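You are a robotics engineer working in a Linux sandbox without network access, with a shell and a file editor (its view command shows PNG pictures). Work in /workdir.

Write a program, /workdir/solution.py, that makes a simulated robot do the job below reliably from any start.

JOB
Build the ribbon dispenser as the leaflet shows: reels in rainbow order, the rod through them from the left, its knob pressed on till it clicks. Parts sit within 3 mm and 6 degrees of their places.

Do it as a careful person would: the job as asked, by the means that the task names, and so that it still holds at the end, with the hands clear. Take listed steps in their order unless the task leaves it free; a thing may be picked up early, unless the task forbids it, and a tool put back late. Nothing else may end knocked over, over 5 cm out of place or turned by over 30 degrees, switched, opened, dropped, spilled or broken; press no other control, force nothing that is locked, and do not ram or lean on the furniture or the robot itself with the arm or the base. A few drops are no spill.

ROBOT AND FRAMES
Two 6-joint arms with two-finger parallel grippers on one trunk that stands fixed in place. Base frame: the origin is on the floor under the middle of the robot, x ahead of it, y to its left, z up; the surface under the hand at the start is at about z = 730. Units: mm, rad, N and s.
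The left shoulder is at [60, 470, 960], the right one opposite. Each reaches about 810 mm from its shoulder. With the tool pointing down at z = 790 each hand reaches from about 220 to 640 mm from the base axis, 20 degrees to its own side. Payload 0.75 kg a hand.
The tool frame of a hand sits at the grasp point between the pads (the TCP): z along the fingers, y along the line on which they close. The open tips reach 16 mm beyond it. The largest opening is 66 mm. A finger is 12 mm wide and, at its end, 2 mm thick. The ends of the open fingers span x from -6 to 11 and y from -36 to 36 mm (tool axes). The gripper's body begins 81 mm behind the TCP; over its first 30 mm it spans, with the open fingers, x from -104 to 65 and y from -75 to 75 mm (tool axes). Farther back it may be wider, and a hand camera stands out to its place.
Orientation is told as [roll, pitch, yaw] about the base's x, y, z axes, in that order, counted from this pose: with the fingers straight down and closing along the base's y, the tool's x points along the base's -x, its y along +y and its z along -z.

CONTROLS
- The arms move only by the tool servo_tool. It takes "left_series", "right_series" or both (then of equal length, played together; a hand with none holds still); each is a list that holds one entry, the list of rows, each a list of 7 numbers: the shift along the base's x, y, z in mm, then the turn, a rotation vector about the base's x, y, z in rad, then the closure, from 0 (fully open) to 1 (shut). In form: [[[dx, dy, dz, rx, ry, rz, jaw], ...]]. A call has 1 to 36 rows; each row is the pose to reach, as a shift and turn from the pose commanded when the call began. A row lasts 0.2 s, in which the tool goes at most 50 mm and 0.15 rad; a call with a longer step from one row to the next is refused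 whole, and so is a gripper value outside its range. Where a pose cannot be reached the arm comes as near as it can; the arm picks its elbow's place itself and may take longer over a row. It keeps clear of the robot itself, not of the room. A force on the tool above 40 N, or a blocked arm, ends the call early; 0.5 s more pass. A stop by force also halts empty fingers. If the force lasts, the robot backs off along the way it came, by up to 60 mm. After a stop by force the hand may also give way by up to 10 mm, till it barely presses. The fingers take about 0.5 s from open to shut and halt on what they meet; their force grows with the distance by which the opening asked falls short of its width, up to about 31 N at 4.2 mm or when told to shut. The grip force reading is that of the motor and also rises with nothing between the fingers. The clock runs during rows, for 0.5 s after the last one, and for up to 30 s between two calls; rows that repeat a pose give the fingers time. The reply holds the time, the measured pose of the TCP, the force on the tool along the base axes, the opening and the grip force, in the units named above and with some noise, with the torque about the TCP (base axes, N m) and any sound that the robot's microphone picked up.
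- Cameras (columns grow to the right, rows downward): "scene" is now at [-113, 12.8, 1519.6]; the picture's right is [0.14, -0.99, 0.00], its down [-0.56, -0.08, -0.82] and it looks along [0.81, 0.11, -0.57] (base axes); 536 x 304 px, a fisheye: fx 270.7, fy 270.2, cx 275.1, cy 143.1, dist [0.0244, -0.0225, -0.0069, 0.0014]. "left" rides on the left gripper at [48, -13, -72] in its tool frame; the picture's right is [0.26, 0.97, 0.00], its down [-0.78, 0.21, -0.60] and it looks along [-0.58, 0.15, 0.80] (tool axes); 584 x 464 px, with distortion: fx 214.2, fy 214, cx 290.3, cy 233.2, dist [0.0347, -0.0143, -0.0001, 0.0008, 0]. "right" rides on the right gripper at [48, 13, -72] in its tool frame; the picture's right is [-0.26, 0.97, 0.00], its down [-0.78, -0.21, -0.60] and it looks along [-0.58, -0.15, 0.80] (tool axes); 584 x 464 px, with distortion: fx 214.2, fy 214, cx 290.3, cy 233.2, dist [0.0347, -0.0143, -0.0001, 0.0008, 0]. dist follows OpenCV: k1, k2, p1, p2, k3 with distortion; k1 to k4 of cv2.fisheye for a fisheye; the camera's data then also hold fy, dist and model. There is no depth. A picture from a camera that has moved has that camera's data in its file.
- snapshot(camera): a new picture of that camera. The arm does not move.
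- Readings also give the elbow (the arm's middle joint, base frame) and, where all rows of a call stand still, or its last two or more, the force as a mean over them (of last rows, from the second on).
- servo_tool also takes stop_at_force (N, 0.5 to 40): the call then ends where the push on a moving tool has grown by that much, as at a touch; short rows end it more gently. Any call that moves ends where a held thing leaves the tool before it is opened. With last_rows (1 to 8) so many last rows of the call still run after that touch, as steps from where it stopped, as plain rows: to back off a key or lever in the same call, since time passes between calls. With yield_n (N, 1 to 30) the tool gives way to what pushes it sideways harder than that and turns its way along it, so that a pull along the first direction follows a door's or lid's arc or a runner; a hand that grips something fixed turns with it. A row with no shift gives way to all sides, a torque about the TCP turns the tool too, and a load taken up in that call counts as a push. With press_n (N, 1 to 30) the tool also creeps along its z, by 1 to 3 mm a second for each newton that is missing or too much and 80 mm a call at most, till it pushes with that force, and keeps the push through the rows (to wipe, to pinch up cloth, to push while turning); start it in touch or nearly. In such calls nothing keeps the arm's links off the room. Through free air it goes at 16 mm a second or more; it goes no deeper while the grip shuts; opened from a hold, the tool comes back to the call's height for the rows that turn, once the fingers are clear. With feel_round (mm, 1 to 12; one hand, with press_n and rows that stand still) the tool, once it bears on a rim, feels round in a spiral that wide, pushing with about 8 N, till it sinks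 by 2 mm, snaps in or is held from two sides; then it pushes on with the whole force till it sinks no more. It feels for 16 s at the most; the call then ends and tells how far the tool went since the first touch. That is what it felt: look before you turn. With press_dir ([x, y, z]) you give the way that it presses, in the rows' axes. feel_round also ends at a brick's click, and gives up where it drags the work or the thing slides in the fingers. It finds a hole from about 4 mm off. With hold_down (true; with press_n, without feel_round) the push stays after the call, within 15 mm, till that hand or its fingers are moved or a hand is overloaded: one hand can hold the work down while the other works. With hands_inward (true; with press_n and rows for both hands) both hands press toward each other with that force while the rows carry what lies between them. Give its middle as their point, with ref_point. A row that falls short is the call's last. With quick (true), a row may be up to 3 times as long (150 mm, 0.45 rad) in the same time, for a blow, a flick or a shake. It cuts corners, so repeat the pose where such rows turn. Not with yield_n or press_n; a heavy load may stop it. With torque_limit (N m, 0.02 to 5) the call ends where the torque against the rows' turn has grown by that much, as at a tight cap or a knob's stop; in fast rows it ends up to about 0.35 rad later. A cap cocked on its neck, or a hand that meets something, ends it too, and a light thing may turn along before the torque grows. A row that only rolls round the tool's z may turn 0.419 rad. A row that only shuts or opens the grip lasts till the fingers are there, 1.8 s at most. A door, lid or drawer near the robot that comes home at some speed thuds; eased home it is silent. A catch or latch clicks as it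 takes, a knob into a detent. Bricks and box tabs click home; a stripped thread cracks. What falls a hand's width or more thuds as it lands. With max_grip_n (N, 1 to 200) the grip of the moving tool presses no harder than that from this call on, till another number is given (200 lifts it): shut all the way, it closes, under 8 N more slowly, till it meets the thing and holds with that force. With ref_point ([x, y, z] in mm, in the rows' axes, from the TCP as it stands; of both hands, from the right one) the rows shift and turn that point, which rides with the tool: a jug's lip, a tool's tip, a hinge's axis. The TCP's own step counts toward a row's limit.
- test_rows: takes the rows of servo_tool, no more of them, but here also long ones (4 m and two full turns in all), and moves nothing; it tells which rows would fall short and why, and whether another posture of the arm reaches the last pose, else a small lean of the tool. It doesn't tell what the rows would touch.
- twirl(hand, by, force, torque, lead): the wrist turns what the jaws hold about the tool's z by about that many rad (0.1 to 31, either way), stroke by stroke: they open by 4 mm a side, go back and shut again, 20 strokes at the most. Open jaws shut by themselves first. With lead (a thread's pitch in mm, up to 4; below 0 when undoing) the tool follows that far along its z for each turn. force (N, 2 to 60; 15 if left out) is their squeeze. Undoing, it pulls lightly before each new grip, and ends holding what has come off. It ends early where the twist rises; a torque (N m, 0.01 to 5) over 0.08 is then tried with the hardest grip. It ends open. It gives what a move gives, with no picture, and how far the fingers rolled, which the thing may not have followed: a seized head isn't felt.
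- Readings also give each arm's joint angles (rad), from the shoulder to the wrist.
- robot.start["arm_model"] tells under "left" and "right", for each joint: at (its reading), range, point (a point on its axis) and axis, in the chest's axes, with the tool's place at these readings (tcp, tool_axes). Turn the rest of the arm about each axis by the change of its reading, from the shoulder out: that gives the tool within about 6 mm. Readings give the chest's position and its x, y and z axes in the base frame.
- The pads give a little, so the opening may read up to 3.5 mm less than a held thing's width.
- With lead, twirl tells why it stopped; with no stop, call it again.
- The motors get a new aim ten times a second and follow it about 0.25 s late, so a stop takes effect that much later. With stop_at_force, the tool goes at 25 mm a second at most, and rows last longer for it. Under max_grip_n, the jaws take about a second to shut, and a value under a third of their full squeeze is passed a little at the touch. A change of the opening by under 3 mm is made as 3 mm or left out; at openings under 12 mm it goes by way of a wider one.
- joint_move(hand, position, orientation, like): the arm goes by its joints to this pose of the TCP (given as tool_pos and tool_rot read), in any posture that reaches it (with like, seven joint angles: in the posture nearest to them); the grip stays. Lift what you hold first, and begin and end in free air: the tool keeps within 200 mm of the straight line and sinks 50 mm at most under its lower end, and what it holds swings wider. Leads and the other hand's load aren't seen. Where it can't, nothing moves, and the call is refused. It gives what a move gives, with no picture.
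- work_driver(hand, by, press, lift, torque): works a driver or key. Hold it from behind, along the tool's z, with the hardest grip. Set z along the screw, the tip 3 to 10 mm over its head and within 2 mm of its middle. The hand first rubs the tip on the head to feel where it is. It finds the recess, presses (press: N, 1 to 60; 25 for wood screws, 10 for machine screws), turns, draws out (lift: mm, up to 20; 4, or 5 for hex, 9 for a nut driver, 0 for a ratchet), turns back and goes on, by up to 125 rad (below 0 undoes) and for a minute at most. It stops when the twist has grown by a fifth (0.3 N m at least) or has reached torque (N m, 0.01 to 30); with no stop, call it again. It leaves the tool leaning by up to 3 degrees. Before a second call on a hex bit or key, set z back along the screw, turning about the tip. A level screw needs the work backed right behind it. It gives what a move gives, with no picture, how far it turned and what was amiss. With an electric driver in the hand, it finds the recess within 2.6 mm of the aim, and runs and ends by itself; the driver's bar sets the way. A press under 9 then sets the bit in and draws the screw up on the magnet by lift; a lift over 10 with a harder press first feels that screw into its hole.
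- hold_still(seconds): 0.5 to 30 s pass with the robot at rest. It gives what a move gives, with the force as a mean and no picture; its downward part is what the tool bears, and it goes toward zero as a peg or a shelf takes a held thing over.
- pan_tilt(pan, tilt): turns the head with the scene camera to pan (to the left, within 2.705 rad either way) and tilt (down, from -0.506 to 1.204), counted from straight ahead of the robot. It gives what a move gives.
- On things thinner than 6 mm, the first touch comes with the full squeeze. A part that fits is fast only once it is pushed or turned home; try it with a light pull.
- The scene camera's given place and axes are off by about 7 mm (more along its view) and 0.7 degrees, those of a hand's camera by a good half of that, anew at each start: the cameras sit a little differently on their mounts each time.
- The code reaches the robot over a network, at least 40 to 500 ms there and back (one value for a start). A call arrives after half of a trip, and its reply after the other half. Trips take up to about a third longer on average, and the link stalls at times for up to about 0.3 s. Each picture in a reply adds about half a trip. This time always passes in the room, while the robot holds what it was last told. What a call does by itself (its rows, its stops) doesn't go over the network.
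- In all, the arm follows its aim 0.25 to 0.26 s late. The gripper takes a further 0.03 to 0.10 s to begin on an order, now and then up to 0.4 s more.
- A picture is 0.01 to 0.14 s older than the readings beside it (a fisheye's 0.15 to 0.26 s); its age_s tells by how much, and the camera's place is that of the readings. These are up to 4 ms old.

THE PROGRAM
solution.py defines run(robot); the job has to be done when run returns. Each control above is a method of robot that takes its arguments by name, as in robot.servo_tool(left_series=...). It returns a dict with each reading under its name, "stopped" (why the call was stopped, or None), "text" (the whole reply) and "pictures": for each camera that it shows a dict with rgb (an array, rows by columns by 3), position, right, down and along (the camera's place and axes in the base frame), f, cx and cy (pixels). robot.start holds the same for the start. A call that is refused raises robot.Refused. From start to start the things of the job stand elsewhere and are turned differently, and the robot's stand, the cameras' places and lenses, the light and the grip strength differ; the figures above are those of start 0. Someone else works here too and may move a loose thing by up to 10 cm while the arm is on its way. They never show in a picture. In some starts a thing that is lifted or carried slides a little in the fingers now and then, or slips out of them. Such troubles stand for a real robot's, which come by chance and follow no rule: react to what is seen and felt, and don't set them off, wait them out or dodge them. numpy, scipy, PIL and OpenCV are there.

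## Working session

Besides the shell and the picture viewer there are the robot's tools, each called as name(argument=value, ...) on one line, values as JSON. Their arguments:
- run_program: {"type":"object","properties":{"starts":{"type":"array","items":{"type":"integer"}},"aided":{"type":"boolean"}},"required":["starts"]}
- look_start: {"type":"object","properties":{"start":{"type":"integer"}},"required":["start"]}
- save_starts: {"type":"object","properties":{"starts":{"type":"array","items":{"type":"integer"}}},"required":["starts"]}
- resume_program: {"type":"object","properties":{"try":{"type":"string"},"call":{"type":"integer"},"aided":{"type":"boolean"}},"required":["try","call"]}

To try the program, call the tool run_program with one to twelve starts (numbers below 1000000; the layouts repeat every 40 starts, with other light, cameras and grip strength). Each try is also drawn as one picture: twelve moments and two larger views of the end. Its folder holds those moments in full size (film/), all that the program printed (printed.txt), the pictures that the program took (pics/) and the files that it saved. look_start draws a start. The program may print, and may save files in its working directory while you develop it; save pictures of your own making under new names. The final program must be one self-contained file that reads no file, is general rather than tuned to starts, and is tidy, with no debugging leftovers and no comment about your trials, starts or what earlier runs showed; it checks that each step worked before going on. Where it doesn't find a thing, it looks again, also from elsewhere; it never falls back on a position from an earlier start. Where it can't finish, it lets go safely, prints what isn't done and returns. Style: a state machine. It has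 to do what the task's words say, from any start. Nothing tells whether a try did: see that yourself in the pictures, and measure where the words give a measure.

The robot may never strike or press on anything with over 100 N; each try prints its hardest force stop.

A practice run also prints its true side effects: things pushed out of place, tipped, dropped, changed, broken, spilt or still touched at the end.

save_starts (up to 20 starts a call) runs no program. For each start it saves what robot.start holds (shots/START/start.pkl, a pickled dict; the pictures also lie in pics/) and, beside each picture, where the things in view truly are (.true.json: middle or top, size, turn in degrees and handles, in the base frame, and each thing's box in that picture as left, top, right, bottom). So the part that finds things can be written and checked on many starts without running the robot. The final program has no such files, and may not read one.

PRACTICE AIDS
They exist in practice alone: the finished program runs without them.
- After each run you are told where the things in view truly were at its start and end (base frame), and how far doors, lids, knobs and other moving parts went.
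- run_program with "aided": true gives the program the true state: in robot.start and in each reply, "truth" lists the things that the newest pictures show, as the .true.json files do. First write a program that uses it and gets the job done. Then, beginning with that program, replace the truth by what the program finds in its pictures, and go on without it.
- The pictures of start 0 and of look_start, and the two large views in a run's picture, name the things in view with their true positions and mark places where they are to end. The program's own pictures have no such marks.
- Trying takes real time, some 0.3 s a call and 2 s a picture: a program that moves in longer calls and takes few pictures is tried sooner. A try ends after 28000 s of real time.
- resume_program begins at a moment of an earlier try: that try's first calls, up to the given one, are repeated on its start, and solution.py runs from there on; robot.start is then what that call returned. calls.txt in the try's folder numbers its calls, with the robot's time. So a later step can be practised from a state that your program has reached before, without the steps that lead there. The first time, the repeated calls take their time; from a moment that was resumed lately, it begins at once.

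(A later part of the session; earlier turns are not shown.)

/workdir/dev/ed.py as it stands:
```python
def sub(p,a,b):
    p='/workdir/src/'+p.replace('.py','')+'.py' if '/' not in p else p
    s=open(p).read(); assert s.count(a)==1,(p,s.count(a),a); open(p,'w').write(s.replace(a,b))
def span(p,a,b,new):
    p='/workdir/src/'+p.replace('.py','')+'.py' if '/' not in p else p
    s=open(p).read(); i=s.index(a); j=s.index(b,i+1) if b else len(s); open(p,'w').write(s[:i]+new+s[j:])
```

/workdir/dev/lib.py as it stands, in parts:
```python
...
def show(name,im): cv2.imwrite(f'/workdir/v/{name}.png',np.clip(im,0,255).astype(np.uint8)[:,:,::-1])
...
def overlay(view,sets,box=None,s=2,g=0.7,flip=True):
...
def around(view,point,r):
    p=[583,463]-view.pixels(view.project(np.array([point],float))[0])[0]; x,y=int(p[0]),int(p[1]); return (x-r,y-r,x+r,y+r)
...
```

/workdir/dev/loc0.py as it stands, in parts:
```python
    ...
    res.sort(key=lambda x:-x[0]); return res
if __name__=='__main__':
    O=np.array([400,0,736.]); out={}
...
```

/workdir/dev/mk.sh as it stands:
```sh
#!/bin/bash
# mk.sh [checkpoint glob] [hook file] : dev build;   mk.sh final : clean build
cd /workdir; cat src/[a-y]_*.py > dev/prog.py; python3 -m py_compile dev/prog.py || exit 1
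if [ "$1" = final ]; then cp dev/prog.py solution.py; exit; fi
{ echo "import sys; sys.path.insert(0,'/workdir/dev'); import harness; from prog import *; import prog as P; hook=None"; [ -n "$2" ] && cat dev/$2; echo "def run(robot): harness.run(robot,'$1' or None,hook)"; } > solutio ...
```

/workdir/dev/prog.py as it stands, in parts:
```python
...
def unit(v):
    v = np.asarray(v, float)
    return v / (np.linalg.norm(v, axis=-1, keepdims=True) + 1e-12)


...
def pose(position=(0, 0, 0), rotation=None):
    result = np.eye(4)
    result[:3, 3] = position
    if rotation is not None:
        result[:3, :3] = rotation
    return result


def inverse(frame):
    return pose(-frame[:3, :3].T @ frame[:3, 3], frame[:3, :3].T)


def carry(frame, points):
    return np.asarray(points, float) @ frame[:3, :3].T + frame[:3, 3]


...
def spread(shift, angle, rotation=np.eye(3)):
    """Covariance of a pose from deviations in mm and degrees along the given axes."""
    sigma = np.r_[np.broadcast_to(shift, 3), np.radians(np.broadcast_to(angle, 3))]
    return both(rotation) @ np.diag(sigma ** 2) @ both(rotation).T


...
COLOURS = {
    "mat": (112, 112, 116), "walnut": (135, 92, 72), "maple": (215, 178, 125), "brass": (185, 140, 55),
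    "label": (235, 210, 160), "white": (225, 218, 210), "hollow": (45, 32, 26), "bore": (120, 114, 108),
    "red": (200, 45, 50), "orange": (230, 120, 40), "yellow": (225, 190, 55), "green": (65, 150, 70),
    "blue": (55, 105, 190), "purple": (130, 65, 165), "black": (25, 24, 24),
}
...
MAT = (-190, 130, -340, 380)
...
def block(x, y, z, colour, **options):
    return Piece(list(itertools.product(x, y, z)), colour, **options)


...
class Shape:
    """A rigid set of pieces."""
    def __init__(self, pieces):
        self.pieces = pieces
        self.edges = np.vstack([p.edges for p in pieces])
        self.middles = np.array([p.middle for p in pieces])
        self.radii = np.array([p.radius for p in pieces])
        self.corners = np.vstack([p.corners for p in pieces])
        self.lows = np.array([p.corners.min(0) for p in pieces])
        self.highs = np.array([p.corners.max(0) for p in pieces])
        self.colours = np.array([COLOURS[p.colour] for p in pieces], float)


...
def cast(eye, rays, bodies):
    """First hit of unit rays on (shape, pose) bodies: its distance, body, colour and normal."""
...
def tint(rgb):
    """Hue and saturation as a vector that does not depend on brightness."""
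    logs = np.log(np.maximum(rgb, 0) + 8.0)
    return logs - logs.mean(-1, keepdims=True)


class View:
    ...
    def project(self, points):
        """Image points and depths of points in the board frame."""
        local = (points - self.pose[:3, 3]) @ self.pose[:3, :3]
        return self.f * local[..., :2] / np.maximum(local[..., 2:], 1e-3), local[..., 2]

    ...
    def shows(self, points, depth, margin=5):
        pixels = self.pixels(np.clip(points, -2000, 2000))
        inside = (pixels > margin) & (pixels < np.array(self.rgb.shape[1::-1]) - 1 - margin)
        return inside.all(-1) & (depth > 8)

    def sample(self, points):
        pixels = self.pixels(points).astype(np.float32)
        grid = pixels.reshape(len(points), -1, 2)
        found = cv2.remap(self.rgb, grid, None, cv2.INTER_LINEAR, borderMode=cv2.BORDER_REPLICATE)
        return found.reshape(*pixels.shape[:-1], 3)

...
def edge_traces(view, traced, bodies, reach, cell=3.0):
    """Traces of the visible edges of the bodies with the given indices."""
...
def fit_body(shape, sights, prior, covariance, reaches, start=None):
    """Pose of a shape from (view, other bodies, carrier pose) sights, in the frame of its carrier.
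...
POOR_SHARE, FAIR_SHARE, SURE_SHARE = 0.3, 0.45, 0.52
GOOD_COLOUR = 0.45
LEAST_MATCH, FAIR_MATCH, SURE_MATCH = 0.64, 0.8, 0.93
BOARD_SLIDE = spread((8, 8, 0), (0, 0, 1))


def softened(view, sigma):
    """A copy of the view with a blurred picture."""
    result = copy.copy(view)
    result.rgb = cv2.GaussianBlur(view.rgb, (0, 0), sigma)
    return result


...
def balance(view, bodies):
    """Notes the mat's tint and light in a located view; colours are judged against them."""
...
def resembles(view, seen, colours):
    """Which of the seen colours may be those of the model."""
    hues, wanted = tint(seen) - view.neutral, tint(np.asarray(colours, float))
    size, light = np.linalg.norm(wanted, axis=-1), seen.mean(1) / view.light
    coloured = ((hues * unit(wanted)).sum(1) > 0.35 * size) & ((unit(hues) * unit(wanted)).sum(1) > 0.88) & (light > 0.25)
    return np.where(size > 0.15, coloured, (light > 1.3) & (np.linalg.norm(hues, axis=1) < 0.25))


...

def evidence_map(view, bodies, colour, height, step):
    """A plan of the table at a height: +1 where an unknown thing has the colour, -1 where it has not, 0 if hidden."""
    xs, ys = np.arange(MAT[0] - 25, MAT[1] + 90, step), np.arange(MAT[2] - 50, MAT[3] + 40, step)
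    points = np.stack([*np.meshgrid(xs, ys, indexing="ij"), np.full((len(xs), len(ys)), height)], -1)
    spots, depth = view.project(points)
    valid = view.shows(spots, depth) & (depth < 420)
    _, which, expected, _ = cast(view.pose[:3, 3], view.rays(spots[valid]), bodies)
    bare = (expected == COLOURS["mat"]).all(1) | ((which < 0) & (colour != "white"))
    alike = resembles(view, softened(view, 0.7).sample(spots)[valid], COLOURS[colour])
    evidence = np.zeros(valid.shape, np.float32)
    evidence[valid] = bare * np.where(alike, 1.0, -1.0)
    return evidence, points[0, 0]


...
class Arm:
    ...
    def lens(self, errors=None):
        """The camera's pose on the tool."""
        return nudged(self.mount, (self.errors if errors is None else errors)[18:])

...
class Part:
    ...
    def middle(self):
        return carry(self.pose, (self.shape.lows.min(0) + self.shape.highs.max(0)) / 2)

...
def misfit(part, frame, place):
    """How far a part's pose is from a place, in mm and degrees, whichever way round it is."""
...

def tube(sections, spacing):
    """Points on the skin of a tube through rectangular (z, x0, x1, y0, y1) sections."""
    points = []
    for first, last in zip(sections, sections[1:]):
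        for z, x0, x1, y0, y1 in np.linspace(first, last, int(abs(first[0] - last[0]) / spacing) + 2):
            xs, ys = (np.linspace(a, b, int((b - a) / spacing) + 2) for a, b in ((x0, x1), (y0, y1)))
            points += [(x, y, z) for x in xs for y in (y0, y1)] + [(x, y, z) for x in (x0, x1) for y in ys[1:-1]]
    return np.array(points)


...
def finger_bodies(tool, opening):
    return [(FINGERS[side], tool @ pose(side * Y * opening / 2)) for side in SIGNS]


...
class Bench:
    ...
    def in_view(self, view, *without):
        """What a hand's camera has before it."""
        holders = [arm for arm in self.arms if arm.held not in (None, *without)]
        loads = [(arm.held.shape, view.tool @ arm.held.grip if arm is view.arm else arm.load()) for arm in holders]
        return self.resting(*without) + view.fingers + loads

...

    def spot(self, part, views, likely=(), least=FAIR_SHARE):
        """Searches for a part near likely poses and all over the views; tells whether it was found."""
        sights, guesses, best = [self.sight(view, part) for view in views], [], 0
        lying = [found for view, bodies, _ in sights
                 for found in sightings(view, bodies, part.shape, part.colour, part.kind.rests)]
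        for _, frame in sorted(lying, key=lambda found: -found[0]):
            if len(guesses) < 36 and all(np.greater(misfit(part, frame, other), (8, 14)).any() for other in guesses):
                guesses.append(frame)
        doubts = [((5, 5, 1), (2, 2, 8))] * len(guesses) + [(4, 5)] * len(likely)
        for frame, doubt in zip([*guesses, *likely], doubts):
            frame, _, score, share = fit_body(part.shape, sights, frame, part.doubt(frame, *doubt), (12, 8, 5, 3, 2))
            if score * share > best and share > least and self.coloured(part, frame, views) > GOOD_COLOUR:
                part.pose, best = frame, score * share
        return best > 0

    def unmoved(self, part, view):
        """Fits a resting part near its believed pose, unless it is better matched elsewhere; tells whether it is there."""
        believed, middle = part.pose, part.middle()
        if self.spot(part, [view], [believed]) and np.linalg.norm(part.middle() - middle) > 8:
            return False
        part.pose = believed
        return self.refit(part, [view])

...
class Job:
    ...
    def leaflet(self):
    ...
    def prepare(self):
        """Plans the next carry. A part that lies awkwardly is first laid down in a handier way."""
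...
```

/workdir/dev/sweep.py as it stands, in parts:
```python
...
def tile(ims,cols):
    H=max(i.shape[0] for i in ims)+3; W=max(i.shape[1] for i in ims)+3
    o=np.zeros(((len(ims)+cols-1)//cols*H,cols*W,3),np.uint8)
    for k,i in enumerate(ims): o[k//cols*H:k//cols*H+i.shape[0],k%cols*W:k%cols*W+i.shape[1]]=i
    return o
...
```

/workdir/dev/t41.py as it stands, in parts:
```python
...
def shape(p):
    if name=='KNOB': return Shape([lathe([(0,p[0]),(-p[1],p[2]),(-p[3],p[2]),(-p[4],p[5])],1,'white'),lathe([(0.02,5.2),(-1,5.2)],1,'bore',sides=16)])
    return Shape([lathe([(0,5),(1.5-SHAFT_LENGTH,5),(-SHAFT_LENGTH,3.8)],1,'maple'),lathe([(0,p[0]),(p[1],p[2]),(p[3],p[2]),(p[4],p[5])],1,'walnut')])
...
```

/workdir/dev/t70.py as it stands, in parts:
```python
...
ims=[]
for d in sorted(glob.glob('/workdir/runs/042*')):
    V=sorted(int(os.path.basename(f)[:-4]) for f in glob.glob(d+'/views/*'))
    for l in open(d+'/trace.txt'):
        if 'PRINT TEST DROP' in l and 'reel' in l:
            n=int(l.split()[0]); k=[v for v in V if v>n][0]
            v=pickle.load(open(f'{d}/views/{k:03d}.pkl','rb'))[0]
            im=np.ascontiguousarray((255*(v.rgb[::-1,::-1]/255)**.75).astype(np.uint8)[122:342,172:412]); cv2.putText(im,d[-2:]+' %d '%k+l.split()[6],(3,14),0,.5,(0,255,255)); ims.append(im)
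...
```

View /workdir/v/a.png

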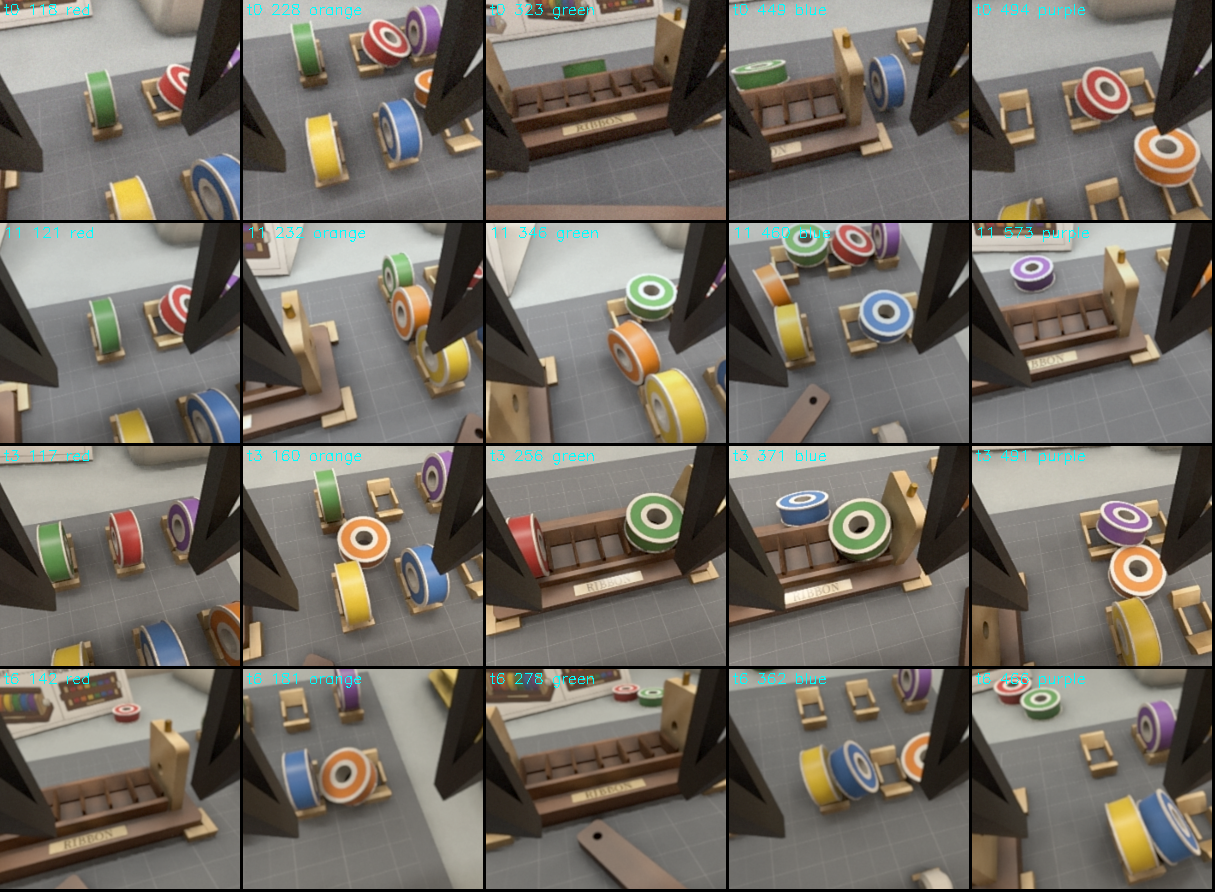

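```bash
cd /workdir; mkdir -p src_042; cp src/* src_042/; cd dev; cat > u.py <<'EOF'
from ed import *
span('d_search','def evidence_map(',None,'''class Evidence:
    """Where a picture shows an unknown thing of a colour (+1), where it does not (-1), and where it cannot tell (0)."""

    def __init__(self, view, bodies, colour):
        self.view, self.eye = view, view.pose[:3, 3]
        spots = RASTER.reshape(-1, 2)
        rays, seen = view.rays(spots), softened(view, 0.7).sample(RASTER).reshape(-1, 3)
        self.reach, which, expected, _ = cast(self.eye, rays, bodies + [(WORK_AREA, pose())])
        gaps = [np.linalg.norm(tint(seen) - view.neutral - tint(rgb), axis=1) for rgb in (expected, np.array(COLOURS[colour]))]
        unknown = (gaps[1] < gaps[0] - 0.01) | (expected == COLOURS["mat"]).all(1)
        valid = (which >= 0) & view.shows(spots, self.reach) & (self.reach < 480)
        self.marks = valid * np.where(resembles(view, seen, COLOURS[colour]), unknown, -1.0)
        patches = (self.marks > 0).astype(np.uint8).reshape(RASTER.shape[:2])
        inner = np.flatnonzero(cv2.morphologyEx(patches, cv2.MORPH_OPEN, np.ones((3, 3), np.uint8)))
        self.clues = np.c_[np.tile(self.eye, (len(inner), 1)), rays[inner], self.reach[inner]]

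    def support(self, points, normals, coloured):
        """The area in the picture that speaks for each set of surface samples, less the area that speaks against it."""
        sight = self.eye - points
        distance = np.linalg.norm(sight, axis=-1)
        cells = np.rint((np.clip(self.view.project(points)[0], -999, 999) - RASTER[0, 0]) / 2).astype(int)
        cells = np.ravel_multi_index(np.moveaxis(cells, -1, 0), RASTER.shape[:2], mode="clip")
        marks = self.marks[cells] * (self.reach[cells] > distance - 2)
        shaded = normals[..., 2] < 0.5
        votes = np.where(coloured, np.maximum(marks, 0.6 * shaded - 1), -np.maximum(marks, 0))
        return (votes * np.maximum((sight * normals).sum(-1), 0) * self.view.f ** 2 / distance ** 3).sum(-1)


def surface_samples(shape, colour, draws, count=160):
    """Points all over a shape, counted from its middle, with their normals and whether they have the colour."""
    found = []
    for eye in shape.middle + 500 * unit(draws.normal(size=(60, 3))):
        rays = unit(shape.middle + draws.uniform(-1, 1, (300, 3)) * shape.radii.max() - eye)
        reach, which, colours, normals = (column for column in cast(eye, rays, [(shape, pose())]))
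        hit = which == 0
        found.append(np.c_[eye - shape.middle + rays[hit] * reach[hit, None], normals[hit], colours[hit]])
    points, normals, colours = np.hsplit(draws.permutation(np.vstack(found))[:count], 3)
    return points, normals, (colours == COLOURS[colour]).all(1)


def sightings(evidence, shape, colour, rests=None, count=2500):
    """Likely poses of a thing, by how well its colour fills its outline: drawn at random, then improved.

    It lies on the mat in one of the given ways, or without these in any way and place."""
    draws, clues = np.random.default_rng(0), np.vstack([each.clues for each in evidence])
    if len(clues) == 0:
        return []
    points, normals, coloured = surface_samples(shape, colour, draws)

    def support(places, axes):
        turned = axes.swapaxes(-1, -2)
        return sum(each.support(places[..., None, :] + points @ turned, normals @ turned, coloured) for each in evidence)

    eyes, rays, reach = np.hsplit(draws.choice(clues, count), [3, 6])
    if rests is None:
        axes = Rotation.from_quat(draws.normal(size=(count, 4))).as_matrix()
    else:
        ways = draws.choice(np.array(rests), count)
        axes = Rotation.from_rotvec(np.outer(draws.uniform(0, 2 * np.pi, count), Z)).as_matrix() @ ways[:, :3, :3]
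    starts = eyes - np.einsum("nij,nj->ni", axes, draws.choice(points[coloured], count))
    if rests is None:
        places = starts + rays * (reach - draws.uniform(5, 55, (count, 1)))
    else:
        places = starts + rays * (ways[:, 2:3] @ np.r_[shape.middle, 1] - starts[:, 2:]) / rays[:, 2:]
    best = np.argsort(-support(places, axes))[:40]
    places, axes = places[best], axes[best]
    freedom = np.repeat([1, 1 / shape.radii.max()], 3) * (1 if rests is None else np.array([1, 1, 0, 0, 0, 1]))
    for step in np.geomspace(7, 1, 14 if rests is None else 7):
        changes = step * freedom * np.vstack([np.zeros(6), draws.normal(size=(20, 6))])
        places, axes = places[:, None] + changes[:, :3], Rotation.from_rotvec(changes[:, 3:]).as_matrix() @ axes[:, None]
        scores = support(places, axes)
        places, axes, scores = (each[np.arange(len(scores)), scores.argmax(1)] for each in (places, axes, scores))
    return [pose(places[i] - axes[i] @ shape.middle, axes[i]) for i in np.argsort(-scores) if scores[i] > 0.6 * max(scores.max(), 1)]
''')
sub('d_search','''BOARD_SLIDE = spread((8, 8, 0), (0, 0, 1))
''','''BOARD_SLIDE = spread((8, 8, 0), (0, 0, 1))
RASTER = np.moveaxis(np.mgrid[-290:291:2, -230:231:2], 0, -1).astype(float)
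WORK_AREA = Shape([block((MAT[0] - 30, MAT[1] + 100), (MAT[2] - 55, MAT[3] + 50), (-7, -6), "white", traced=False)])
''')
sub('b_model','''        self.colours = np.array([COLOURS[p.colour]''','''        self.middle = (self.lows.min(0) + self.highs.max(0)) / 2
        self.colours = np.array([COLOURS[p.colour]''')
sub('f_parts','(self.shape.lows.min(0) + self.shape.highs.max(0)) / 2','self.shape.middle')
span('g_bench','    def spot(','    def unmoved(','''    def spot(self, part, views, likely=(), least=FAIR_SHARE):
        """Searches for a part near likely poses and all over the views; tells whether it was found.

        A pose in which it leans on something has to match clearly better than one in which it lies on the mat."""
        sights, best = [self.sight(view, part) for view in views], 0
        evidence = [Evidence(view, bodies, part.colour) for view, bodies, _ in sights]
        twins = [other.pose for other in self.parts if other.kind is part.kind and other is not part and other.pose is not None]
        for frames, doubt, merit in ((likely, (4, 5), 1),
                                     (sightings(evidence, part.shape, part.colour, part.kind.rests), ((5, 5, 1), (2, 2, 8)), 1),
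                                     (sightings(evidence, part.shape, part.colour), (5, 8), 0.8)):
            for frame in distinct(part, frames)[:12]:
                frame, _, score, share = fit_body(part.shape, sights, frame, part.doubt(frame, *doubt), (12, 8, 5, 3, 2))
                alone = all(misfit(part, frame, twin)[0] > 9 for twin in twins)
                if merit * score * share > best and share > least and alone and self.coloured(part, frame, views) > GOOD_COLOUR:
                    part.pose, best = frame, merit * score * share
        return best > 0

''')
sub('f_parts','''def tube(''','''def distinct(part, frames):
    """Those of a part's poses that differ from the ones before them."""
    kept = []
    for frame in frames:
        if all(np.greater(misfit(part, frame, other), (5, 10)).any() for other in kept):
            kept.append(frame)
    return kept


def tube(''')
EOF
PYTHONPATH=. python3 u.py; ./mk.sh; cat > t71.py <<'EOF'
# offline: re-run spot on the first views after each drop
import sys,glob,pickle,os,numpy as np,time
os.chdir('/tmp'); sys.path.insert(0,'/workdir/dev')
import prog as P, harness as H, lib
from prog import *
np.set_printoptions(precision=1,suppress=True)
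def load(d,k,b):
    v,bod,_,_=pickle.load(open(f'{d}/views/{k:03d}.pkl','rb')); v.rgb=v.rgb.astype(np.float32)
    v.arm=[a for a in b.arms if a.name==v.arm][0]; old=v.tool; v.tool=v.pose@inverse(v.arm.lens())
    v.fingers=finger_bodies(v.tool,66); balance(v,b.in_view(v)); return v
if __name__=='__main__':
  ims=[]
  for d in sorted(glob.glob('/workdir/runs/'+sys.argv[1]+'*')):
    V=sorted(int(os.path.basename(f)[:-4]) for f in glob.glob(d+'/views/*'))
    for l in open(d+'/trace.txt'):
        if 'PRINT TEST DROP' in l and any(w in l for w in sys.argv[2].split(',')):
            n=int(l.split()[0]); ck=min(k for k in [int(os.path.basename(f).split('_')[0]) for f in glob.glob(d+'/ck/*_find.pkl')] if k>=n)
            job,st,_=H.U(open(d+'/ck/%03d_find.pkl'%ck,'rb')).load(); b=job.bench; part=job.part
            likely=[part.pose,b.base@job.task.place,*part.stands]; part.pose=None
            ks=[v for v in V if v>n][:3]; vs=[load(d,k,b) for k in ks]; o=''
            for s,least in ((vs[:1],POOR_SHARE),(vs,FAIR_SHARE)):
                t=time.time(); part.pose=None; ok=b.spot(part,s,likely,least); t=time.time()-t
                if ok:
                    f=fit_body(part.shape,[b.sight(v,part) for v in s],part.pose,spread(.01,.01),(2,))
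                    o+=' | %s %s %.2f c%.2f %.1fs'%(part.middle(),part.pose[:3,1],f[3],b.coloured(part,part.pose,s),t)
                else: o+=' | none %.1fs'%t
            if ok and len(sys.argv)>3:
                t=time.time(); new=job.leaflet(); job.task=[k for k in new if k.part is part][0]
                try: job.prepare(); T=job.plan.start@job.plan.grasp.pose; o+=' plan %s %.1f w%d %s %s'%(job.plan.arm.name[0],job.plan.cost,job.plan.grasp.width,job.delivery.__name__,job.plan.end[:3,3])
                except Interrupted: o+=' NO GRASP'
                o+=' %.0fs'%(time.time()-t)
            print(d[-2:],n,part.name,o,flush=True)
            v=vs[0]; sets=[edge_traces(v,[0],[(part.shape,part.pose)]+b.sight(v,part)[1],2,2.0)] if ok else []
            im=lib.overlay(v,sets,lib.around(v,part.middle(),60) if ok else (172,112,412,352),2 if ok else 1,.75); cv2.putText(im,d[-2:]+' %d'%n,(3,14),0,.5,(0,255,255)); ims.append(im)
  lib.show('a',lib.tile(ims,5))
EOF
export OMP_NUM_THREADS=1 OPENBLAS_NUM_THREADS=1; timeout 560 python3 t71.py 042 reel
```

```text
t0 112 red reel  | [  67.  -257.9   27. ] [-0.   0.4 -0.9] 0.65 c0.86 1.9s | [  74.4 -261.2   19.7] [ 0.  -0.5  0.9] 0.69 c0.86 5.0s
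t0 222 orange reel  | [   6.  -293.4   17.4] [ 0.4 -0.2  0.9] 0.48 c0.64 1.6s | none 3.9s
t0 317 green reel  | [77.8 -7.8 12.4] [0.4 0.  0.9] 0.59 c0.54 1.9s | [52.9 -3.  20.8] [-0.5  0.  -0.9] 0.57 c0.58 3.1s
t0 443 blue reel  | [   6.6 -116.1   25.1] [-0. -1.  0.] 0.58 c0.69 1.9s | [   6.1 -115.6   25.6] [-0. -1.  0.] 0.55 c0.81 4.4s
t0 488 purple reel  | none 0.6s | [  74.  -355.1    7.3] [ 0.  -0.2  1. ] 0.73 c0.82 4.7s
11 114 red reel  | [  82.3 -266.6   12.7] [ 0.   0.4 -0.9] 0.72 c0.85 2.1s | [  78.9 -262.7   18.7] [ 0.   0.4 -0.9] 0.72 c0.88 3.6s
11 226 orange reel  | [  25.1 -175.3   25.3] [-0.  -1.  -0.1] 0.61 c0.87 2.0s | [  25.  -174.7   25.9] [-0. -1. -0.] 0.61 c0.90 5.2s
11 340 green reel  | [  97.1 -216.4    9.6] [-0.  0.  1.] 0.51 c0.62 1.7s | none 3.6s
11 454 blue reel  | [ -23.5 -268.3   18.4] [ 0. -0. -1.] 0.67 c0.79 2.2s | [ -25.1 -267.1   21. ] [-0.  0. -1.] 0.71 c0.84 4.3s
11 567 purple reel  | [100.7  -3.4   8.8] [-0.  0.  1.] 0.54 c0.71 1.7s | [99.6 -3.3  9.3] [-0.  0.  1.] 0.51 c0.71 3.1s
t3 111 red reel  | [  73.5 -239.3   28.4] [ 0.  1. -0.] 0.59 c0.89 1.7s | [  75.3 -239.5   26.6] [-0. -1.  0.] 0.64 c0.93 4.6s
t3 154 orange reel  | [  26.8 -204.1    8.6] [ 0. -0.  1.] 0.84 c0.87 2.2s | [  26.7 -204.     8.9] [0. 0. 1.] 0.84 c0.88 3.2s
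t3 250 green reel  | none 2.0s | [  0.8 -48.7  41.6] [-0.  0. -1.] 0.82 c0.84 4.8s
t3 365 blue reel  | [51.2 -4.6 21. ] [ 0.5 -0.   0.8] 0.64 c0.78 1.9s | [51.6 -4.8 20.7] [0.5 0.  0.8] 0.67 c0.84 4.2s
t3 485 purple reel  | [  74.7 -205.1   20.8] [-0.3  0.3 -0.9] 0.75 c0.83 2.1s | [  73.2 -204.2   23.1] [ 0.3 -0.3  0.9] 0.75 c0.83 3.1s
t6 136 red reel  | none 0.5s | none 1.2s
t6 175 orange reel  | [ -25.9 -278.1   16.7] [-0.   0.4  0.9] 0.68 c0.82 1.9s | none 2.8s
t6 272 green reel  | none 0.5s | [ 180.  -134.3    5.3] [ 0. -0.  1.] 0.50 c0.76 4.1s
t6 356 blue reel  | none 1.8s | [ -24.4 -203.6   25.2] [-0.   0.8 -0.6] 0.67 c0.80 4.1s
t6 460 purple reel  | [  75.4 -240.1   26.7] [0. 1. 0.] 0.58 c0.71 1.6s | [  75.2 -239.8   27.1] [0. 1. 0.] 0.56 c0.77 3.8s
```

View /workdir/v/a.png

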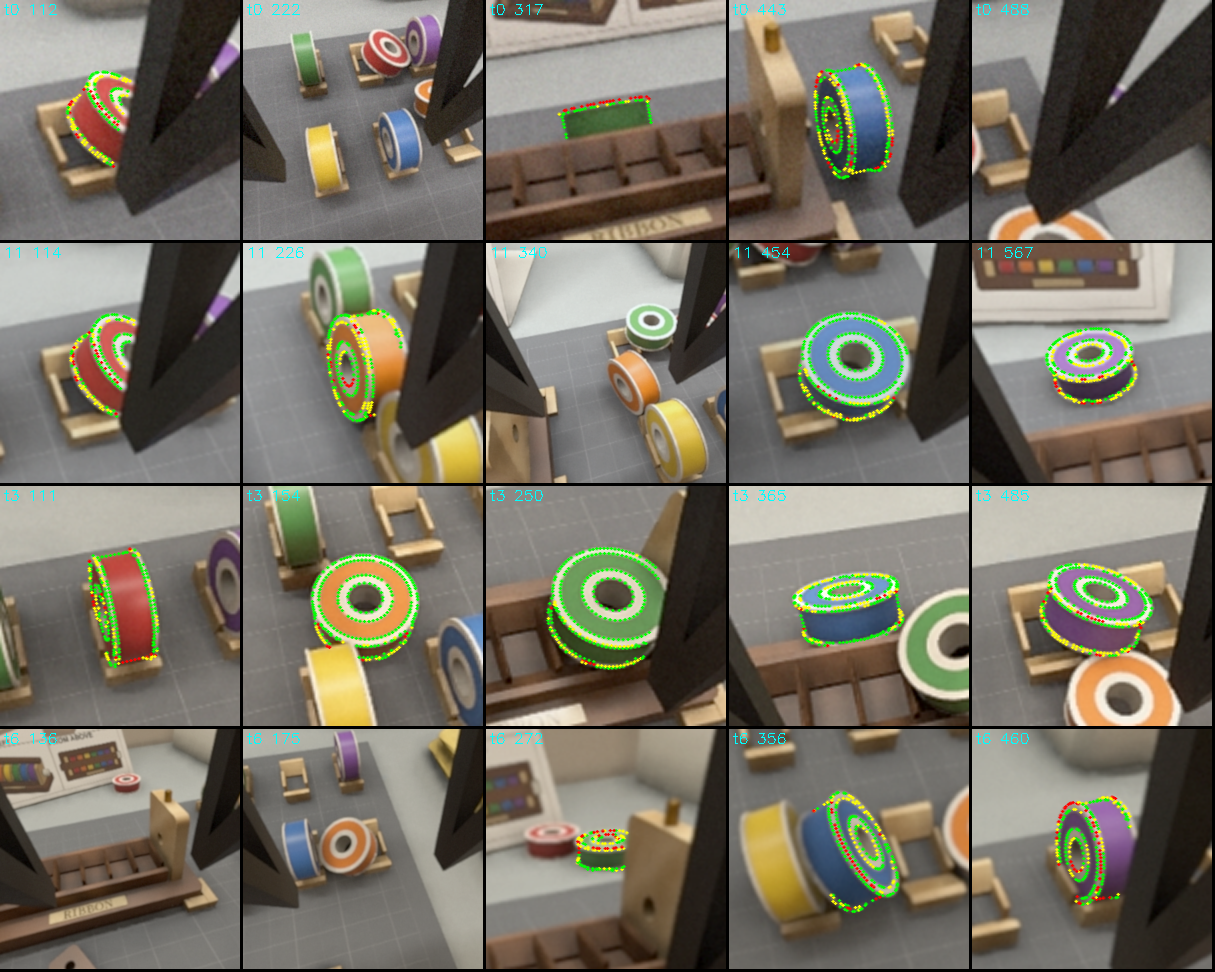

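```bash
cd /workdir/dev; cat > t72.py <<'EOF'
from t71 import *
ims=[]
for a in sys.argv[1:]:
    run,n,cnt=a.split(':'); n=int(n); d=glob.glob('/workdir/runs/'+run)[0]
    V=sorted(int(os.path.basename(f)[:-4]) for f in glob.glob(d+'/views/*'))
    ck=min(k for k in [int(os.path.basename(f).split('_')[0]) for f in glob.glob(d+'/ck/*_find.pkl')] if k>=n)
    job,st,_=H.U(open(d+'/ck/%03d_find.pkl'%ck,'rb')).load(); b=job.bench; part=job.part; part.pose=None
    vs=[load(d,k,b) for k in [v for v in V if v>n][:int(cnt)]]; S=[b.sight(v,part) for v in vs]
    E=[Evidence(v,bo,part.colour) for v,bo,_ in S]; fr=distinct(part,sightings(E,part.shape,part.colour)); print(a,[len(e.clues) for e in E],len(fr))
    for f in fr[:5]:
        o=''
        for re in ((12,8,5,3,2),(6,4,3,2)):
            r=fit_body(part.shape,S,f,part.doubt(f,5,8),re); o+=' | %s %s %.0f/%.2f c%.2f'%(carry(r[0],part.shape.middle),r[0][:3,1],r[2],r[3],b.coloured(part,r[0],vs))
        print('  ',carry(f,part.shape.middle),f[:3,1],o)
    e=E[0]; v=vs[0]; im=v.sample(RASTER).transpose(1,0,2)[::-1,::-1]; m=e.marks.reshape(RASTER.shape[:2]).T[::-1,::-1]
    ims+=[im,np.dstack([m*100+100]*3),lib.overlay(v,[edge_traces(v,[0],[(part.shape,fr[0])]+S[0][1],2,2.0)],lib.around(v,carry(fr[0],part.shape.middle),58),2,.75)] if fr else [im,np.dstack([m*100+100]*3),im]
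lib.show('a',lib.tile(ims,3))
EOF
export OMP_NUM_THREADS=1 OPENBLAS_NUM_THREADS=1; python3 t72.py 042_start0:222:3 042_start11:340:3 042_start6:175:3 042_start3:250:1 042_start6:356:1
```

```text
042_start0:222:3 [83, 68, 1190] 1
   [ -47.  -256.5  142.3] [-0.6  0.8  0.1]  | [ -46.8 -256.4  142.7] [-0.6  0.8  0.1] 12/0.06 c0.58 | [ -47.  -256.6  142.2] [-0.6  0.8  0.1] 11/0.06 c0.58
042_start11:340:3 [88, 219, 151] 4
   [ 107.5 -198.7   10.5] [0.4 0.9 0. ]  | [ 102.6 -198.     7.6] [0.4 0.9 0.1] 24/0.13 c0.55 | [ 105.8 -199.8    9.3] [0.4 0.9 0. ] 23/0.13 c0.51
   [  88.2 -210.8   24.6] [-0.5  0.2 -0.9]  | [  88.1 -210.1   22.4] [-0.4  0.2 -0.9] 74/0.20 c0.56 | [  88.7 -210.7   22.8] [-0.5  0.2 -0.9] 66/0.18 c0.57
   [  91.1 -209.7   14.7] [ 0.1 -0.7  0.7]  | [  87.3 -209.2   18.7] [ 0.2 -0.7  0.7] 49/0.17 c0.47 | [  87.7 -209.4   18.6] [ 0.1 -0.7  0.7] 46/0.15 c0.49
   [  63.4 -218.2   11.8] [-1.  -0.   0.2]  | [  66.8 -218.4    8.3] [-1.  -0.1  0.2] 39/0.14 c0.34 | [  66.7 -219.     7.9] [-1.  -0.   0.2] 43/0.14 c0.34
042_start6:175:3 [237, 203, 70] 1
   [ -84.2 -172.1  143.7] [-0.1  0.1 -1. ]  | [ -84.5 -171.9  144.5] [-0.1  0.1 -1. ] 4/0.04 c0.10 | [ -84.5 -172.   144. ] [-0.1  0.1 -1. ] 5/0.04 c0.10
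042_start3:250:1 [222] 16
   [-20.8 -44.5  73.8] [0.9 0.2 0.4]  | [-20.7 -45.4  74.3] [0.9 0.2 0.4] 4/0.11 c0.46 | [-20.8 -45.5  74.3] [0.9 0.2 0.4] 4/0.11 c0.46
   [-19.1 -51.3  86.3] [0.8 0.6 0.1]  | [-22.1 -52.   85.1] [0.7 0.7 0.1] 6/0.13 c0.47 | [-21.5 -51.5  85.1] [0.7 0.7 0.1] 2/0.06 c0.45
   [-14.8 -50.7  57.3] [0.9 0.1 0.4]  | [-16.4 -51.1  57. ] [ 0.9 -0.   0.4] 12/0.21 c0.50 | [-15.4 -51.5  57.3] [0.9 0.1 0.4] 4/0.10 c0.50
   [ -9.4 -27.6  81.9] [-0.7  0.2 -0.7]  | [-10.  -27.3  81.4] [-0.7  0.2 -0.7] 6/0.09 c0.30 | [-10.1 -26.8  81.1] [-0.7  0.2 -0.7] 5/0.09 c0.30
   [-19.1 -56.9  57.6] [ 0.9 -0.2  0.5]  | [-19.  -56.6  57.9] [ 0.8 -0.2  0.5] 6/0.16 c0.51 | [-19.4 -56.9  57.6] [ 0.9 -0.2  0.5] 7/0.20 c0.50
042_start6:356:1 [198] 9
   [ -33.3 -193.1   47. ] [ 0.  -1.   0.2]  | [ -32.5 -194.8   46.9] [ 0.  -1.   0.2] 17/0.24 c0.51 | [ -32.5 -194.8   47.1] [ 0.  -1.   0.2] 16/0.24 c0.51
   [ -35.7 -186.7   45.2] [-0.1  1.  -0.1]  | [ -33.2 -186.7   43.8] [-0.2  1.  -0.1] 12/0.13 c0.48 | [ -35.  -186.5   44.9] [-0.1  1.  -0.1] 12/0.18 c0.44
   [ -47.8 -186.7   56.5] [ 0.2 -1.  -0.1]  | [ -49.3 -188.2   55. ] [ 0.3 -1.   0. ] 27/0.20 c0.40 | [ -48.3 -188.3   54.8] [ 0.2 -1.  -0. ] 20/0.15 c0.38
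   [ -29.9 -196.2   40.1] [-0.2 -0.9  0.2]  | [ -29.5 -196.    40.7] [-0.2 -1.   0.2] 15/0.18 c0.52 | [ -29.7 -196.1   41. ] [-0.2 -1.   0.2] 13/0.15 c0.51
   [ -21.4 -190.9   13.9] [-0.3  1.  -0.1]  | [ -22.5 -191.9   13.5] [-0.2  1.  -0.1] 8/0.26 c0.75 | [ -22.5 -192.    13.5] [-0.3  1.  -0.1] 8/0.25 c0.75
```

View /workdir/v/a.png

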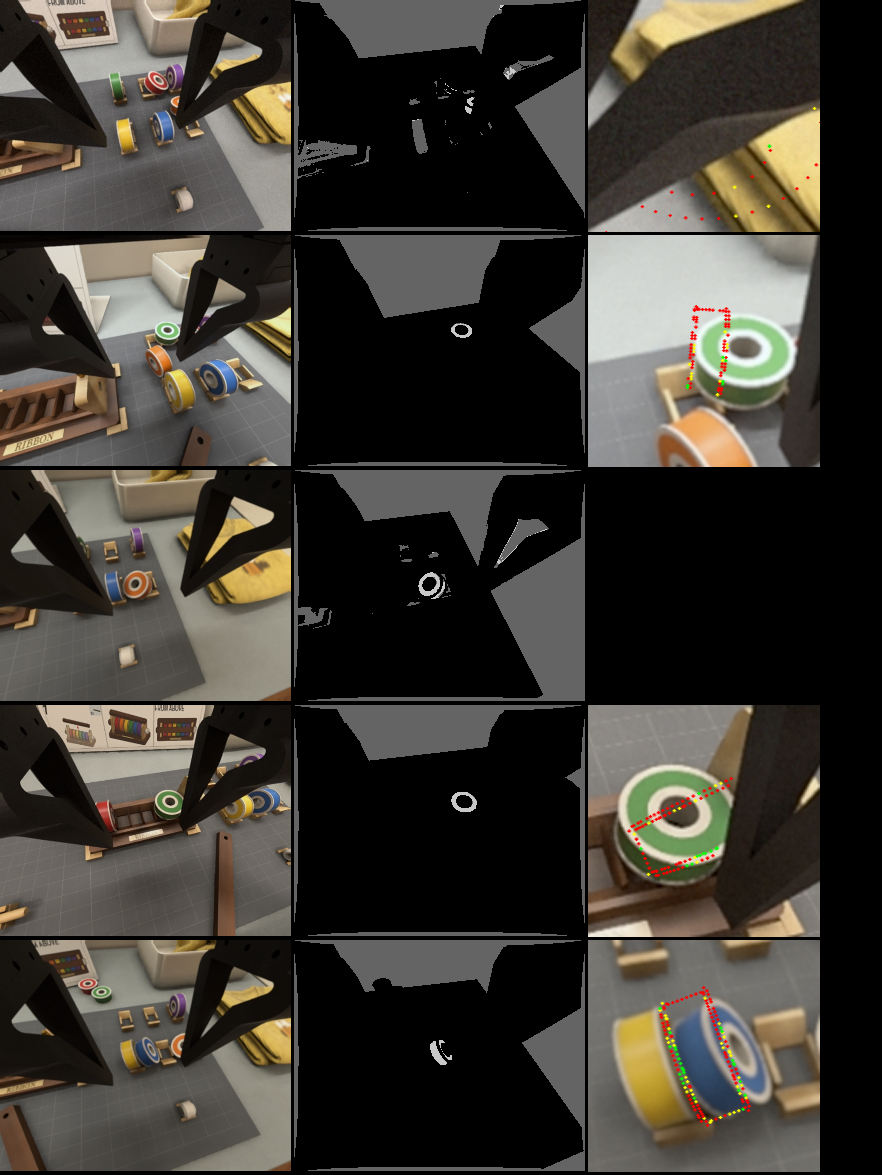

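```bash
cd /workdir/dev; cat > u.py <<'EOF'
from ed import *
span('d_search','class Evidence:',None,'''class Evidence:
    """Where a picture shows an unknown thing of a colour (+1), where it does not (-1), and where it cannot tell (0).

    Its clues are the rays through the largest patches, each as its origin, direction and length."""

    def __init__(self, view, bodies, colour):
        self.view, self.eye = view, view.pose[:3, 3]
        spots, seen = RASTER.reshape(-1, 2), softened(view, 0.7).sample(RASTER).reshape(-1, 3)
        rays, wanted = view.rays(spots), np.array(COLOURS[colour])
        self.reach, _, expected, _ = cast(self.eye, rays, bodies + [(WORK_AREA, pose())])
        known, sought = (np.linalg.norm(tint(seen) - view.neutral - tint(rgb), axis=1) for rgb in (expected, wanted))
        unexpected = (sought < known - 0.01) | (expected == COLOURS["mat"]).all(1)
        valid = view.shows(spots, self.reach) & (self.reach < 480)
        self.marks = valid * np.where(resembles(view, seen, wanted), unexpected, -1.0)
        patches = (self.marks > 0).astype(np.uint8).reshape(RASTER.shape[:2])
        for operation, size in ((cv2.MORPH_OPEN, 2), (cv2.MORPH_CLOSE, 5), (cv2.MORPH_OPEN, 3)):
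            patches = cv2.morphologyEx(patches, operation, np.ones((size, size), np.uint8))
        labels = cv2.connectedComponents(patches)[1].ravel() * valid
        largest = [labels == label for label in np.argsort(-np.bincount(labels)[1:])[:3] + 1]
        self.clues = [np.r_[self.eye, unit(rays[patch].sum(0)), np.median(self.reach[patch])] for patch in largest if patch.any()]

    def support(self, points, normals, coloured):
        """The area that speaks for each set of surface samples, less the area that speaks against it."""
        sight = self.eye - points
        distance = np.linalg.norm(sight, axis=-1)
        cells = np.rint((np.clip(self.view.project(points)[0], -999, 999) - RASTER[0, 0]) / 2).astype(int)
        cells = np.ravel_multi_index(np.moveaxis(cells, -1, 0), RASTER.shape[:2], mode="clip")
        marks = self.marks[cells] * (self.reach[cells] > distance - 2)
        shaded = normals[..., 2] < 0.5
        votes = np.where(coloured, np.maximum(marks, 0.6 * shaded - 1), -np.maximum(marks, 0))
        return (votes * np.maximum((sight * normals).sum(-1), 0) / distance).sum(-1)


def surface_samples(shape, colour, draws, count=250):
    """Points all over a shape, counted from its middle, with their normals and whether they have the colour."""
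    found = []
    for eye in 500 * unit(draws.normal(size=(60, 3))):
        rays = unit(draws.uniform(-1, 1, (300, 3)) * shape.radii.max() - eye)
        reach, which, colours, normals = cast(eye, rays, [(shape, pose(-shape.middle))])
        hit = which == 0
        found.append(np.c_[eye + rays[hit] * reach[hit, None], normals[hit], colours[hit]])
    points, normals, colours = np.hsplit(draws.permutation(np.vstack(found))[:count], 3)
    return points, normals, (colours == COLOURS[colour]).all(1)


def draw_poses(clues, shape, points, rests, draws, count=2000):
    """Random places of a shape's middle, and its axes, that put it on the ray of a clue."""
    eyes, rays, reach = np.hsplit(draws.choice(clues, count), [3, 6])
    anchors = (draws.choice(points, count) * draws.uniform(size=(count, 1)) ** 2)[..., None]
    if rests is None:
        axes = Rotation.from_quat(draws.normal(size=(count, 4))).as_matrix()
        return eyes - (axes @ anchors)[..., 0] + rays * (reach - draws.uniform(5, 50, (count, 1))), axes
    ways = draws.choice(rests, count)
    axes = Rotation.from_rotvec(np.outer(draws.uniform(0, 2 * np.pi, count), Z)).as_matrix() @ ways[:, :3, :3]
    starts = eyes - (axes @ anchors)[..., 0]
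    return starts + rays * (ways[:, 2:3] @ np.r_[shape.middle, 1] - starts[:, 2:]) / rays[:, 2:], axes


def sightings(evidence, shape, colour, rests=None):
    """Likely poses of a thing, by how well its colour fills its outline: the best of many, improved by small steps.

    It lies on the mat in one of the given ways or, without these, in any way and place."""
    draws, clues = np.random.default_rng(0), [clue for each in evidence for clue in each.clues]
    if not clues:
        return []
    points, normals, coloured = surface_samples(shape, colour, draws)

    def support(places, axes):
        turned = axes.swapaxes(-1, -2)
        return sum(each.support(places[..., None, :] + points @ turned, normals @ turned, coloured) for each in evidence)

    places, axes = draw_poses(clues, shape, points, rests, draws)
    best = np.argsort(-support(places, axes))[:30]
    places, axes = places[best], axes[best]
    freedom = np.repeat([1, 1 / shape.radii.max()], 3) * (1 if rests is None else np.array([1, 1, 0, 0, 0, 1]))
    for step in np.geomspace(6, 1, 14 if rests is None else 7):
        changes = step * freedom * np.vstack([np.zeros(6), draws.normal(size=(15, 6))])
        places, axes = places[:, None] + changes[:, :3], Rotation.from_rotvec(changes[:, 3:]).as_matrix() @ axes[:, None]
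        scores = support(places, axes)
        places, axes, scores = (each[np.arange(len(scores)), scores.argmax(1)] for each in (places, axes, scores))
    least = 0.5 * max(scores.max(), 1)
    return [pose(places[i] - axes[i] @ shape.middle, axes[i]) for i in np.argsort(-scores) if scores[i] > least]
''')
EOF
PYTHONPATH=. python3 u.py; ./mk.sh; export OMP_NUM_THREADS=1 OPENBLAS_NUM_THREADS=1; timeout 560 python3 t71.py 042 reel,rod,knob,rail
```

```text
t0 112 red reel  | [  86.1 -267.     7.1] [ 0.   0.5 -0.9] 0.53 c0.83 1.6s | [  74.4 -261.2   19.7] [ 0.  -0.5  0.9] 0.70 c0.86 3.4s
t0 222 orange reel  | [  14.3 -301.6    6.7] [ 0.4 -0.1  0.9] 0.59 c0.76 1.5s | [   7.9 -296.4   19.9] [-0.5  0.  -0.9] 0.70 c0.93 3.7s
t0 317 green reel  | [86.5 -2.8  4.3] [-0.5  0.  -0.9] 0.67 c0.64 1.4s | [53.1 -3.  20.6] [-0.5  0.  -0.9] 0.61 c0.59 3.6s
t0 443 blue reel  | [   6.7 -116.1   25. ] [-0. -1.  0.] 0.58 c0.69 1.4s | [   6.1 -115.6   25.6] [-0. -1.  0.] 0.55 c0.82 3.3s
t0 488 purple reel  | none 0.5s | [  74.  -355.1    7.4] [ 0.  -0.2  1. ] 0.74 c0.82 3.5s
t0 608 rod  | [-53.3 243.8   6.9] [0.  1.  0.1] 0.61 c0.96 1.5s | [-53.9 244.3   8.5] [0. 1. 0.] 0.68 c0.98 3.8s
t0 668 knob  | [  86.6 -273.6   23.2] [-0.1  0.5 -0.8] 0.42 c0.53 1.1s | none 2.5s
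t0 861 tie rail  | [-12.6 -58.6  81.2] [ 0.1  1.  -0. ] 0.56 c0.68 1.3s | none 3.0s
11 114 red reel  | [  83.6 -267.    11.4] [-0.1 -0.4  0.9] 0.73 c0.85 1.6s | [  79.  -262.6   18.6] [-0.  -0.4  0.9] 0.72 c0.87 3.9s
11 226 orange reel  | [  25.7 -175.    25. ] [-0.  -1.  -0.1] 0.66 c0.90 1.5s | [  25.  -174.7   25.9] [-0. -1. -0.] 0.61 c0.90 4.0s
11 340 green reel  | [  97.2 -216.4    9.6] [-0.  0.  1.] 0.51 c0.62 1.3s | none 3.7s
11 454 blue reel  | [ -18.6 -271.5   11. ] [ 0.1 -0.  -1. ] 0.54 c0.82 1.5s | [ -25.1 -267.1   21.1] [ 0. -0.  1.] 0.71 c0.84 4.0s
11 567 purple reel  | [100.8  -3.4   8.7] [-0.  0.  1.] 0.54 c0.72 1.2s | [99.5 -3.2  9.3] [ 0. -0.  1.] 0.51 c0.71 3.0s
11 751 rod  | [ -6.9 200.6  -5.1] [ 0.  1. -0.] 0.00 c0.87 1.0s | [-12.6 206.8   8.6] [0. 1. 0.] 0.59 c0.99 3.3s
11 814 knob  | [ 107.5 -215.3    9.4] [-0. -0.  1.] 0.44 c0.49 0.8s | none 2.3s
11 1145 tie rail  | [-128.6 -124.3    4.9] [-0.7  0.7 -0. ] 0.69 c0.96 1.1s | [-128.9 -124.6    4.7] [-0.7  0.7 -0. ] 0.71 c0.97 3.6s
t3 111 red reel  | [  76.4 -239.9   25.1] [-0. -1.  0.] 0.58 c0.89 1.3s | [  75.3 -239.5   26.6] [-0. -1.  0.] 0.64 c0.92 2.9s
t3 154 orange reel  | [  26.8 -204.1    8.6] [ 0. -0.  1.] 0.85 c0.87 1.3s | [  26.7 -204.1    8.9] [0. 0. 1.] 0.84 c0.88 3.2s
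t3 250 green reel  | [  1.5 -49.3  40.6] [-0. -0.  1.] 0.79 c0.72 1.6s | [  0.8 -48.7  41.6] [ 0. -0.  1.] 0.82 c0.83 4.6s
t3 365 blue reel  | [55.6 -4.6 16.9] [-0.5  0.  -0.9] 0.69 c0.83 1.3s | [52.1 -4.6 20.8] [-0.5  0.  -0.9] 0.68 c0.84 3.9s
t3 485 purple reel  | [  74.7 -205.    21. ] [ 0.3 -0.3  0.9] 0.75 c0.83 1.6s | [  73.2 -204.2   23. ] [-0.3  0.3 -0.9] 0.75 c0.83 2.8s
t3 607 rod  | [-51.2 240.2   7.4] [0. 1. 0.] 0.57 c0.93 1.0s | [-51.7 240.9   8.3] [0. 1. 0.] 0.69 c0.98 3.3s
t6 136 red reel  | none 0.4s | none 1.0s
t6 175 orange reel  | [ -26.3 -278.    17.4] [-0.   0.4  0.9] 0.69 c0.81 1.4s | [ -27.2 -277.9   18.9] [0.  0.5 0.9] 0.68 c0.83 3.8s
t6 272 green reel  | none 0.4s | [ 181.1 -134.1    5.1] [ 0. -0.  1.] 0.50 c0.75 4.0s
t6 356 blue reel  | [ -20.6 -200.9   15. ] [-0.1  0.9 -0.4] 0.33 c0.72 1.6s | [ -24.4 -203.6   25.3] [-0.   0.8 -0.6] 0.68 c0.80 4.3s
t6 460 purple reel  | [  75.4 -240.1   26.7] [0. 1. 0.] 0.58 c0.71 1.5s | [  75.2 -239.8   27.1] [0. 1. 0.] 0.56 c0.77 3.8s
t6 504 rod  | [-42.7 237.1   7.9] [-0.  1.  0.] 0.49 c0.96 1.2s | [-42.5 237.3   7.9] [0. 1. 0.] 0.56 c0.97 3.4s
t6 608 knob  | [ -12.1 -138.    10.9] [-0.1 -1.   0. ] 0.48 c0.94 0.9s | [ -12.5 -138.7   11.3] [ 0.1  1.  -0. ] 0.49 c0.95 2.4s
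t6 695 tie rail  | [-92.9  -2.6  15.2] [0.5 0.8 0.1] 0.56 c0.83 1.6s | [-86.7   3.9  14.1] [0.6 0.8 0.1] 0.66 c0.99 4.1s
```

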